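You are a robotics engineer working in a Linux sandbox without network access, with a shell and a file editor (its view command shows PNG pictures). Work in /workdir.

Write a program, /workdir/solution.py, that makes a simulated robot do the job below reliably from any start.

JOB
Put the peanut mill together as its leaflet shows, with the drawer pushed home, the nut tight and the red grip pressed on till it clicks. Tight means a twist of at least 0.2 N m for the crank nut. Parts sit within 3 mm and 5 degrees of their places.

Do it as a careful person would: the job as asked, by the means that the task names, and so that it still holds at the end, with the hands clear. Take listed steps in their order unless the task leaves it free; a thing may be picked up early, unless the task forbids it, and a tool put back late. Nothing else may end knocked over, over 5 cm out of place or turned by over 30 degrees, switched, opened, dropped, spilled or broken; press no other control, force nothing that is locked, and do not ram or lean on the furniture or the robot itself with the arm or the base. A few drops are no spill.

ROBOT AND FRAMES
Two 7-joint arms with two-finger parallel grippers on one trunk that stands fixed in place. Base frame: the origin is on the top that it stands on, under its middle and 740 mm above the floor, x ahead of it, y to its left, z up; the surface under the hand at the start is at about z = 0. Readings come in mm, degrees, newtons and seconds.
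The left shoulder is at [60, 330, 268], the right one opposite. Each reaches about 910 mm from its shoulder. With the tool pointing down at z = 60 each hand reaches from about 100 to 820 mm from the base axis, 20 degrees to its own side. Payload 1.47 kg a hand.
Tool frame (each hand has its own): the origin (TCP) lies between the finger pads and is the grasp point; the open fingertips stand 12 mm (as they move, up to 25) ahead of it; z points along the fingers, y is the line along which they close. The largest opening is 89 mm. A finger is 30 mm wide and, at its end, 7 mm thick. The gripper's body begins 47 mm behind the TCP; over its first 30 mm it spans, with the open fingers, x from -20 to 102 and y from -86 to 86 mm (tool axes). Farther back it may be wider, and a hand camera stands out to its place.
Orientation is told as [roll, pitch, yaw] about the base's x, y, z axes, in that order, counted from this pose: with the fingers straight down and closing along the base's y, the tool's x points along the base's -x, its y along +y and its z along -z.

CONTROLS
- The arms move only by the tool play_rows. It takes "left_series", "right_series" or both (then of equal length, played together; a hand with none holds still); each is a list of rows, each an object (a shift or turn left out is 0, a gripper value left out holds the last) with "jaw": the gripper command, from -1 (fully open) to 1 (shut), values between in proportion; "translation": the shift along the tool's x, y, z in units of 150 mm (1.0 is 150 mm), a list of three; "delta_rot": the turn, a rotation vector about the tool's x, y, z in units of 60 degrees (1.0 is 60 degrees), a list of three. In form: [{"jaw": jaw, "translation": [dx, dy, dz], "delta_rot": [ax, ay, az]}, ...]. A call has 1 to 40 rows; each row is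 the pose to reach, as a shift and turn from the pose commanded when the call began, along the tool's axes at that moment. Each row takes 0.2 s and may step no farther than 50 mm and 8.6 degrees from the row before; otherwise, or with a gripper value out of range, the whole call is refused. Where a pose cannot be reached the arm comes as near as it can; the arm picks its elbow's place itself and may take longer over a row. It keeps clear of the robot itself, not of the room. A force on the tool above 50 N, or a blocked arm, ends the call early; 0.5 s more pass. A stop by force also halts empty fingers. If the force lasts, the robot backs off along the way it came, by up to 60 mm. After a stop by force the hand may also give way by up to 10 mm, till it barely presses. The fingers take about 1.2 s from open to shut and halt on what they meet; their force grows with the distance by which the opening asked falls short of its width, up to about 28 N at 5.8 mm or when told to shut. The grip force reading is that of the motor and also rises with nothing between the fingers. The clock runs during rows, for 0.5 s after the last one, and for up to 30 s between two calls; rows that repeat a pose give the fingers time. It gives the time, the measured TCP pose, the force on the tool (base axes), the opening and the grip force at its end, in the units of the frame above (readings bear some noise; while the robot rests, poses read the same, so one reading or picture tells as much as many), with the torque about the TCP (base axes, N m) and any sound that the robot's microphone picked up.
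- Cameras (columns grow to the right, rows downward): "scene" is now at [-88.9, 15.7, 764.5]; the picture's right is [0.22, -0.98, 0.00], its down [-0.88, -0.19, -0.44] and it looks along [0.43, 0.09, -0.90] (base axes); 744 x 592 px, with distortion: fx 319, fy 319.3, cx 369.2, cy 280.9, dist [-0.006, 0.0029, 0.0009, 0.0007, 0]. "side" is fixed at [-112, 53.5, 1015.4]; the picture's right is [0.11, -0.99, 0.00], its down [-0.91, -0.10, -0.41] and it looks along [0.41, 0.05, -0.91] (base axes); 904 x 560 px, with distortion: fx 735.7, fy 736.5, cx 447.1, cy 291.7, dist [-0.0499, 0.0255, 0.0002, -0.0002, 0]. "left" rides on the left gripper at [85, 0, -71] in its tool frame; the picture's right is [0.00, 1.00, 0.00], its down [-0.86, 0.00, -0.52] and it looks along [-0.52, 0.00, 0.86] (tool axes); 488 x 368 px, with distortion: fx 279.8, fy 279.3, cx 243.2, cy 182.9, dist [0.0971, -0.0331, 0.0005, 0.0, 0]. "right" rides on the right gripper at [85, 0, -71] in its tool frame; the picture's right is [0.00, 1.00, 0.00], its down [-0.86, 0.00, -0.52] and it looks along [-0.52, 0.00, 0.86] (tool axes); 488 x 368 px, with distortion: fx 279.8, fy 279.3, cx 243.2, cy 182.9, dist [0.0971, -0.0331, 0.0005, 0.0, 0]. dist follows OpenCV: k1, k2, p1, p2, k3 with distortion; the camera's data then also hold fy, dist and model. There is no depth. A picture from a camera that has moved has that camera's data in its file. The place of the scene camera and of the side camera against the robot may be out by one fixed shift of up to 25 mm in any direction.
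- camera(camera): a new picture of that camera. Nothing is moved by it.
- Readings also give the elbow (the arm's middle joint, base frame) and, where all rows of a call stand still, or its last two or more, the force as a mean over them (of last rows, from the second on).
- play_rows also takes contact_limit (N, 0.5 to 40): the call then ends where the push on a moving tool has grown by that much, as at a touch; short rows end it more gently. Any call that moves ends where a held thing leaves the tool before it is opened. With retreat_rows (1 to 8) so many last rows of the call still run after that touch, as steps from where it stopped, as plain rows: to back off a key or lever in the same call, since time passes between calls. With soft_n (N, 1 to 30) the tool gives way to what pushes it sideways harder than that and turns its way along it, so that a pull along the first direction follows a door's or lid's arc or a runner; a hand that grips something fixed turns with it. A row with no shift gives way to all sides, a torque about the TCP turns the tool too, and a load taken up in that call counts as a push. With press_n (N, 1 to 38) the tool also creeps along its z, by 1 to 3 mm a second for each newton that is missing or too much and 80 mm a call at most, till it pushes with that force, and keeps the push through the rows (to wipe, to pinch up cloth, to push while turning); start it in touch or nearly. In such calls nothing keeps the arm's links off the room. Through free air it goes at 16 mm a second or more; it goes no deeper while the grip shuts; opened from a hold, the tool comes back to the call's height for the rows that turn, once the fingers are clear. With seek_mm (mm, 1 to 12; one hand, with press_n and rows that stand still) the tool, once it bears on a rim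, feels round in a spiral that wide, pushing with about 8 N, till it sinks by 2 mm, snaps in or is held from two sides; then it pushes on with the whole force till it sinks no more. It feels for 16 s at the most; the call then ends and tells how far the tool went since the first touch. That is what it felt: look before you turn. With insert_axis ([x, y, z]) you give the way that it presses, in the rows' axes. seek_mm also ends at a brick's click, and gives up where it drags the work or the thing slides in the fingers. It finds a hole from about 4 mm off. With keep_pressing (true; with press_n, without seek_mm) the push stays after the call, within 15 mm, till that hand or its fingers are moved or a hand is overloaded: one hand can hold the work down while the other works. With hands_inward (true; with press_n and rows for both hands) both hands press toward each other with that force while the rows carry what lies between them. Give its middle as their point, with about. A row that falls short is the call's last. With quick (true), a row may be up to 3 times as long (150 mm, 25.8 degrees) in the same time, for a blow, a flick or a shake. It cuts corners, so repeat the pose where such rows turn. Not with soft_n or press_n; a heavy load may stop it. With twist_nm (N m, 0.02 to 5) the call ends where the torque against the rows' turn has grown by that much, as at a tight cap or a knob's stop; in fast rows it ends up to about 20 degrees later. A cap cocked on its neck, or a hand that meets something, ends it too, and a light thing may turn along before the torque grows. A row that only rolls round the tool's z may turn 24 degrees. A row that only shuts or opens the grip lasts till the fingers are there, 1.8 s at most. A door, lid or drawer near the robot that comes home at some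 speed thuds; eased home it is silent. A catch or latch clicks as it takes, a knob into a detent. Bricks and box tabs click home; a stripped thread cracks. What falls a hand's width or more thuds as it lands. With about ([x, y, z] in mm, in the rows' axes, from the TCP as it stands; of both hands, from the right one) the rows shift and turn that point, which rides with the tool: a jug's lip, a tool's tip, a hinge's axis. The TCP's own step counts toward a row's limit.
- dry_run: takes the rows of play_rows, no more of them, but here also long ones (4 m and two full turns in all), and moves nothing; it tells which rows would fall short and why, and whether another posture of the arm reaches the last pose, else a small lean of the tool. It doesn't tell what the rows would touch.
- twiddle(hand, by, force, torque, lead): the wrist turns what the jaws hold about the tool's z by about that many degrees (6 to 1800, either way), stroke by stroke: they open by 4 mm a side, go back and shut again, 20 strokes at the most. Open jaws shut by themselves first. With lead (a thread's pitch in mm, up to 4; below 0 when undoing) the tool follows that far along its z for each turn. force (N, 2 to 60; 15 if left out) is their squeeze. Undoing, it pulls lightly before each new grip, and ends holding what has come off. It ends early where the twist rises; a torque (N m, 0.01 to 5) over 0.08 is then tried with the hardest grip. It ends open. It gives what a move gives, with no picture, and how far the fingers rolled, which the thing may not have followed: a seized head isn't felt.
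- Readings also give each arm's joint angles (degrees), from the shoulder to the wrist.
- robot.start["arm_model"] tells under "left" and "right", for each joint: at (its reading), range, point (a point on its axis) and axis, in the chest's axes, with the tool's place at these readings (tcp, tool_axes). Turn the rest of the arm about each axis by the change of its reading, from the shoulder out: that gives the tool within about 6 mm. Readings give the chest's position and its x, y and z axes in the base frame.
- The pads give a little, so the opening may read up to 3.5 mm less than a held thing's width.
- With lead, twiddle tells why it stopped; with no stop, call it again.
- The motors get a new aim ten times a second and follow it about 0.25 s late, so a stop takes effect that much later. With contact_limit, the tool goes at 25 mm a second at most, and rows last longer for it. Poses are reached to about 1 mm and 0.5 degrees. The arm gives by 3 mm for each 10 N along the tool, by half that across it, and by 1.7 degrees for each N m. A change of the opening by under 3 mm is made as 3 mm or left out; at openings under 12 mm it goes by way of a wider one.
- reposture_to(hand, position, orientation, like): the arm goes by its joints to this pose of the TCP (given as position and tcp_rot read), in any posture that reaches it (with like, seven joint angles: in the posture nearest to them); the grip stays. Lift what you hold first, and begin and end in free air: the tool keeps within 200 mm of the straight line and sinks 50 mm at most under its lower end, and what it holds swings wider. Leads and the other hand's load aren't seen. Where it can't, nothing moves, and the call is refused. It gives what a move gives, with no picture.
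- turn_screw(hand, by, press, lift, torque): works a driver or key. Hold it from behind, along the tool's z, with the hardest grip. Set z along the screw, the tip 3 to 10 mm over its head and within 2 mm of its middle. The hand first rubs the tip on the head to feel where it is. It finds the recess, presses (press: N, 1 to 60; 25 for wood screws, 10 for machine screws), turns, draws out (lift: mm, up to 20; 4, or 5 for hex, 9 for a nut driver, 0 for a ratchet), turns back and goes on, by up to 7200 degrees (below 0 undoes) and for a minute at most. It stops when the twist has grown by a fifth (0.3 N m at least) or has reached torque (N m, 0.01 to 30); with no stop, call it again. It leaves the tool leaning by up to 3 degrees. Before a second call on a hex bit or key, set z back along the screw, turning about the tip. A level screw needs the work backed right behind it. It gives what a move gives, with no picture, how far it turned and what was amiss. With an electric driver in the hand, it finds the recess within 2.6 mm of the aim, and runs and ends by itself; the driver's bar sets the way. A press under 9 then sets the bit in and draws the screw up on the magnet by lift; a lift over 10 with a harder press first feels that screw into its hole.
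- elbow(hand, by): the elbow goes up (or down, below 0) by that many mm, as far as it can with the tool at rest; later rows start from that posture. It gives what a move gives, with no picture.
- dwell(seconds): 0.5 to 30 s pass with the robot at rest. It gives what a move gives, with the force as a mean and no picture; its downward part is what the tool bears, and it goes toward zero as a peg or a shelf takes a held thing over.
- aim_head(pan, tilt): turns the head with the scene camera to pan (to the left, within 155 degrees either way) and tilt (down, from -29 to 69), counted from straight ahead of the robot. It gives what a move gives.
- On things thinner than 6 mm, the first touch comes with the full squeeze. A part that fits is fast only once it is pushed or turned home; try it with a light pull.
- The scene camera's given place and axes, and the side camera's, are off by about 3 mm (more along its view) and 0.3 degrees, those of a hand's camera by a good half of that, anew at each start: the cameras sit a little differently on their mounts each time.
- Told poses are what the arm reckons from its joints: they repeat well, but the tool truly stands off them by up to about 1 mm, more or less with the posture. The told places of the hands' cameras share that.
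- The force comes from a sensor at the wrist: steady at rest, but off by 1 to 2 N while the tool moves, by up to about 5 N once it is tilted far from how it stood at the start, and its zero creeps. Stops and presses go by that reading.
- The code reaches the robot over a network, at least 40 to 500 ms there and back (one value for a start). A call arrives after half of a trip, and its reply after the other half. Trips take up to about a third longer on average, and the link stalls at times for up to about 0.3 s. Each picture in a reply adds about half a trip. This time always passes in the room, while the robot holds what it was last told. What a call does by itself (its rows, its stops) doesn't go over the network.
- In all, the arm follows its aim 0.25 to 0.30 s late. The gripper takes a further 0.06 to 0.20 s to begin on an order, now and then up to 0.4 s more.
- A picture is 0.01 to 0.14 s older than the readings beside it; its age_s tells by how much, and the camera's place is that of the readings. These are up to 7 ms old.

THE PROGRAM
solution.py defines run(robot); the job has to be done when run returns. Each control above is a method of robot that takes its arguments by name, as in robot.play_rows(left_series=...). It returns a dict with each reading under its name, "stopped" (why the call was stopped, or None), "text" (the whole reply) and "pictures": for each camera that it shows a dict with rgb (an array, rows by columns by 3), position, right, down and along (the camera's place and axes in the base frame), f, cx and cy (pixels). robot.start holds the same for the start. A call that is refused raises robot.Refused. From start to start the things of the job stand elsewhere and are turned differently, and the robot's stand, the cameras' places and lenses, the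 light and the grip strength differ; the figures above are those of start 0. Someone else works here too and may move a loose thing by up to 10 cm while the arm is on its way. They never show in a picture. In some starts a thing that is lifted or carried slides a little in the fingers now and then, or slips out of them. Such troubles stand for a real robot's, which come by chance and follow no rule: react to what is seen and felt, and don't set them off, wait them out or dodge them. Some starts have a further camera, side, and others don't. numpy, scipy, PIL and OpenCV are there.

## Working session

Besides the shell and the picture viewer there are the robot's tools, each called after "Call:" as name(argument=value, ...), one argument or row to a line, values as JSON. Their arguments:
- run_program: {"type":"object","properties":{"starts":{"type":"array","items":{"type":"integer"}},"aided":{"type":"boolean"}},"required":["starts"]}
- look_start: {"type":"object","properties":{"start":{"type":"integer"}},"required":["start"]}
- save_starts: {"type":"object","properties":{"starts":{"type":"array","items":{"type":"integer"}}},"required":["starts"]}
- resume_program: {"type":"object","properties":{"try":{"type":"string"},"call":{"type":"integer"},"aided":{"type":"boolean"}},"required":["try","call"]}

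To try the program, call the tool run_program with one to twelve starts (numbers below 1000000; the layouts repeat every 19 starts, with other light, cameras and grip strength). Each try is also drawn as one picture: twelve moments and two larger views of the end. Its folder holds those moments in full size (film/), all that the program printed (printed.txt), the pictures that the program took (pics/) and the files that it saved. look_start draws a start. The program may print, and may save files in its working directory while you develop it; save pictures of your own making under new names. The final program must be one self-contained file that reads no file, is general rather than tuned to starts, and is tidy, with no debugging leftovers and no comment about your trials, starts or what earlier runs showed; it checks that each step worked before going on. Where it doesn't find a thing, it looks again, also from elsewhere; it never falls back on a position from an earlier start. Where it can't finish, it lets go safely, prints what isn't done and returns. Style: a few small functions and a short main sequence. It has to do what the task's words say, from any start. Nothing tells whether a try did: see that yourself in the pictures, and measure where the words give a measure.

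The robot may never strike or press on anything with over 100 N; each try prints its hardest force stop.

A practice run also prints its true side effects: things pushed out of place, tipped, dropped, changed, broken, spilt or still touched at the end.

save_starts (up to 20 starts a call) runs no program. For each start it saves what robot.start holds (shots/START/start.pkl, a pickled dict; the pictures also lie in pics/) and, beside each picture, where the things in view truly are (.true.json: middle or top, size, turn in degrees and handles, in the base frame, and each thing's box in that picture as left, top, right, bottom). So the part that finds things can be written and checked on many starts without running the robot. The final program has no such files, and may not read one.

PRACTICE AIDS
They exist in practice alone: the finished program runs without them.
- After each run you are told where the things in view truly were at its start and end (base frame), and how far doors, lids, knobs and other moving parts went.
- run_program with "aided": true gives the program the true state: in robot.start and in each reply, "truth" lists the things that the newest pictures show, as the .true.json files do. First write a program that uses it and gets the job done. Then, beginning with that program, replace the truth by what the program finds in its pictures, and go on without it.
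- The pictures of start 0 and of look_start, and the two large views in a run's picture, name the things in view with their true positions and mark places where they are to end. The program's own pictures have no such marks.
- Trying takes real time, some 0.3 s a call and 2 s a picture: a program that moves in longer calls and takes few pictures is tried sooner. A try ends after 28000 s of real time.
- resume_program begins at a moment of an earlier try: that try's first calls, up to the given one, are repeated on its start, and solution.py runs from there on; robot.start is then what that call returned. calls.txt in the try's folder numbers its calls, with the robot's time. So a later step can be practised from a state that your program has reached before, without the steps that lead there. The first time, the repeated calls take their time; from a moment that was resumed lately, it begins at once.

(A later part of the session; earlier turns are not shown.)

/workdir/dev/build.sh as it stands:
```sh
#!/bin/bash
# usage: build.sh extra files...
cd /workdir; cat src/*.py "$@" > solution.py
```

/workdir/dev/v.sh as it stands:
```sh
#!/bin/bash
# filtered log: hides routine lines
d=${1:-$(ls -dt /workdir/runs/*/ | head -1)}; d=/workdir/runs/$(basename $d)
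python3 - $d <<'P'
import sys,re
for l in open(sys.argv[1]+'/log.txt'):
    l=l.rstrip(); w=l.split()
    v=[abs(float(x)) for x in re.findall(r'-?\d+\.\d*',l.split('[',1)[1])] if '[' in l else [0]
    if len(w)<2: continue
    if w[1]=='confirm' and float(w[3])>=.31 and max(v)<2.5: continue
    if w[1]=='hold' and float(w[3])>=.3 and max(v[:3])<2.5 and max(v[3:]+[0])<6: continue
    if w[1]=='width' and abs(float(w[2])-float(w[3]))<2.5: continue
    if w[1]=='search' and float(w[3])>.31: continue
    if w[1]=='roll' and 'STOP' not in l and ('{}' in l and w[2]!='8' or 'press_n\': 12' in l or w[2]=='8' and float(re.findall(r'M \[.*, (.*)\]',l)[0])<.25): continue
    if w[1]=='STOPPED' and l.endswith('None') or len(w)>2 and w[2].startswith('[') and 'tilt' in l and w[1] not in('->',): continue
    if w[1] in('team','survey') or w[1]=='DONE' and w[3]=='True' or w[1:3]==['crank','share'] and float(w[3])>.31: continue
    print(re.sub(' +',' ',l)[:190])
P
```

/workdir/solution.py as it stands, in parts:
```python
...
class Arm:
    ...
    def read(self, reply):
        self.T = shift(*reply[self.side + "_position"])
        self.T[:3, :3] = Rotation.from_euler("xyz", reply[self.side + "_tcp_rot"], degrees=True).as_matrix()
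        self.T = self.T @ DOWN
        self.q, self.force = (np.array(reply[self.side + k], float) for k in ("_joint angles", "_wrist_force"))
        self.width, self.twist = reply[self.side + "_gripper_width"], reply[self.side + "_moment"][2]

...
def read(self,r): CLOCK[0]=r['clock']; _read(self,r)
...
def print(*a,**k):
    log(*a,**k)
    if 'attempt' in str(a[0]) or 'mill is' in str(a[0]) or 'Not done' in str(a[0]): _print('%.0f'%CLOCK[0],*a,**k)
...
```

Call:
run_program(
  starts=[99,80,93,70],
  aided=true,
)

```text
start 99: the program ran to its end; ended at 1212 s after 662 calls; force stops 0; side effects: none; picture: runs/053_start99/film.png
truly, at the start (base frame, mm): peanut mill body middle [377.0, -41.0, 50.0], turned 112.0 degrees; meal drawer middle [138.0, 6.0, 31.0], turned 174.0 degrees; grinding ring middle [176.0, -289.0, 23.0], turned 86.0 degrees; grinding spindle middle [472.0, -309.0, 69.0], turned -65.0 degrees; mill hopper middle [413.0, 348.0, 40.0], turned -125.0 degrees; spindle guide middle [365.0, 131.0, 22.0], turned 175.0 degrees; mill crank middle [279.0, -342.0, 24.0], turned -17.0 degrees; crank nut middle [310.0, -186.0, 19.0], turned 35.0 degrees; crank grip middle [162.0, -129.0, 25.0], turned -109.0 degrees; peanut mill leaflet middle [596.0, 56.0, 133.0], turned -90.0 degrees; peanut mill board middle [320.0, 0.0, 12.0], turned -90.0 degrees; new year tray board middle [510.0, -153.0, 626.0], turned -90.0 degrees; lid finial middle [390.0, 17.0, 647.0], turned -90.0 degrees
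truly, at the end (base frame, mm): peanut mill body middle [352.0, -38.0, 50.0], turned 124.0 degrees; meal drawer middle [368.0, -26.0, 46.0], turned 124.0 degrees; grinding ring middle [352.0, -37.0, 89.0], turned -1.0 degrees; grinding spindle middle [352.0, -37.0, 126.0], turned 62.0 degrees; mill hopper middle [352.0, -36.0, 116.0], turned 180.0 degrees; spindle guide middle [352.0, -37.0, 147.0], turned 125.0 degrees; mill crank middle [333.0, -9.0, 171.0], turned 125.0 degrees; crank nut middle [352.0, -36.0, 179.0], turned 118.0 degrees; crank grip middle [313.0, 20.0, 185.0], turned -137.0 degrees
202 drawer, attempt 1: the drawer slipped out
636 crank, attempt 1: the crank slipped out
1212 The mill is put together.

start 80: the program ran to its end; ended at 1089 s after 632 calls; force stops 0; side effects: none; picture: runs/053_start80/film.png
truly, at the start (base frame, mm): peanut mill body middle [377.0, -41.0, 50.0], turned 113.0 degrees; meal drawer middle [138.0, 6.0, 31.0], turned 174.0 degrees; grinding ring middle [176.0, -289.0, 23.0], turned 86.0 degrees; grinding spindle middle [472.0, -309.0, 69.0], turned -65.0 degrees; mill hopper middle [413.0, 348.0, 40.0], turned -124.0 degrees; spindle guide middle [365.0, 131.0, 22.0], turned 175.0 degrees; mill crank middle [279.0, -341.0, 24.0], turned -17.0 degrees; crank nut middle [310.0, -186.0, 19.0], turned 35.0 degrees; crank grip middle [162.0, -129.0, 25.0], turned -109.0 degrees; peanut mill board middle [320.0, 0.0, 12.0], turned -90.0 degrees; peanut mill leaflet middle [596.0, 56.0, 133.0], turned -90.0 degrees; new year tray board middle [510.0, -153.0, 626.0], turned -90.0 degrees; lid finial middle [390.0, 17.0, 647.0], turned -90.0 degrees; new year tray middle [530.0, -135.0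, 643.0], turned -90.0 degrees; window lid middle [540.0, 112.0, 661.0], turned -90.0 degrees
truly, at the end (base frame, mm): peanut mill body middle [351.0, -38.0, 50.0], turned 124.0 degrees; meal drawer middle [368.0, -27.0, 46.0], turned 124.0 degrees; grinding ring middle [351.0, -38.0, 89.0], turned 2.0 degrees; grinding spindle middle [351.0, -38.0, 126.0], turned 1.0 degrees; mill hopper middle [351.0, -38.0, 116.0], turned -170.0 degrees; spindle guide middle [351.0, -38.0, 147.0], turned 124.0 degrees; mill crank middle [332.0, -10.0, 171.0], turned 124.0 degrees; crank nut middle [351.0, -37.0, 179.0], turned 115.0 degrees; crank grip middle [313.0, 19.0, 186.0], turned -135.0 degrees
1089 The mill is put together.

start 93: the program ran to its end; ended at 976 s after 564 calls; force stops 0; side effects: none; picture: runs/053_start93/film.png
truly, at the start (base frame, mm): peanut mill body middle [373.0, 19.0, 50.0], turned 115.0 degrees; meal drawer middle [239.0, 208.0, 34.0], turned -166.0 degrees; grinding ring middle [131.0, -180.0, 18.0], turned 107.0 degrees; grinding spindle middle [375.0, -298.0, 69.0], turned -72.0 degrees; mill hopper middle [295.0, 371.0, 40.0], turned 116.0 degrees; spindle guide middle [405.0, 205.0, 22.0], turned -90.0 degrees; mill crank middle [312.0, -134.0, 24.0], turned -58.0 degrees; crank nut middle [282.0, -292.0, 19.0], turned -12.0 degrees; crank grip middle [239.0, -144.0, 25.0], turned -96.0 degrees; peanut mill leaflet middle [592.0, 50.0, 133.0], turned -90.0 degrees; roast peanut dish middle [402.0, -259.0, 649.0], turned -90.0 degrees; new year tray board middle [510.0, -103.0, 626.0], turned -90.0 degrees; peanut mill board middle [320.0, 50.0, 12.0], turned -90.0 degrees; sesame ball dish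 middle [510.0, -259.0, 649.0], turned -90.0 degrees; new year tray middle [530.0, -85.0, 643.0], turned -90.0 degrees; lid finial middle [390.0, 67.0, 647.0], turned -90.0 degrees
truly, at the end (base frame, mm): peanut mill body middle [359.0, 21.0, 50.0], turned 127.0 degrees; meal drawer middle [375.0, 32.0, 46.0], turned 127.0 degrees; grinding ring middle [360.0, 21.0, 89.0], turned -6.0 degrees; grinding spindle middle [358.0, 21.0, 126.0], turned 65.0 degrees; mill hopper middle [359.0, 22.0, 116.0], turned 14.0 degrees; spindle guide middle [358.0, 22.0, 147.0], turned -111.0 degrees; mill crank middle [338.0, 48.0, 171.0], turned 126.0 degrees; crank nut middle [358.0, 22.0, 179.0], turned -119.0 degrees; crank grip middle [318.0, 77.0, 185.0], turned 6.0 degrees
976 The mill is put together.

start 70: the program ran to its end; ended at 1477 s after 820 calls; force stops 0; side effects: none; picture: runs/053_start70/film.png
truly, at the start (base frame, mm): peanut mill body middle [319.0, -336.0, 50.0], turned -38.0 degrees; meal drawer middle [299.0, 29.0, 34.0], turned 104.0 degrees; grinding ring middle [207.0, -170.0, 23.0], turned -79.0 degrees; grinding spindle middle [392.0, -186.0, 69.0], turned -130.0 degrees; mill hopper middle [467.0, 293.0, 40.0], turned -113.0 degrees; spindle guide middle [455.0, 155.0, 22.0], turned -90.0 degrees; mill crank middle [492.0, -277.0, 24.0], turned 33.0 degrees; crank nut middle [516.0, -159.0, 19.0], turned -83.0 degrees; crank grip middle [224.0, -63.0, 25.0], turned 19.0 degrees; lid finial middle [440.0, 17.0, 647.0], turned -90.0 degrees; green pea dish middle [452.0, -403.0, 649.0], turned -90.0 degrees; roast peanut dish middle [452.0, -309.0, 649.0], turned -90.0 degrees; peanut roll dish middle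 [452.0, -497.0, 649.0], turned -90.0 degrees; new year tray board middle [560.0, -153.0, 626.0], turned -90.0 degrees; new year tray middle [580.0, -135.0, 643.0], turned -90.0 degrees; peanut mill board middle [370.0, 0.0, 12.0], turned -90.0 degrees
truly, at the end (base frame, mm): peanut mill body middle [344.0, -335.0, 50.0], turned -36.0 degrees; meal drawer middle [332.0, -351.0, 46.0], turned -36.0 degrees; grinding ring middle [344.0, -336.0, 89.0], turned -82.0 degrees; grinding spindle middle [345.0, -335.0, 126.0], turned 19.0 degrees; mill hopper middle [345.0, -336.0, 116.0], turned 177.0 degrees; spindle guide middle [345.0, -335.0, 147.0], turned -159.0 degrees; mill crank middle [373.0, -354.0, 171.0], turned -35.0 degrees; crank nut middle [346.0, -336.0, 179.0], turned 4.0 degrees; crank grip middle [401.0, -375.0, 185.0], turned -122.0 degrees
189 drawer, attempt 1: the drawer slipped out
768 spindle, attempt 1: the spindle is nowhere to be seen
1477 The mill is put together.
```

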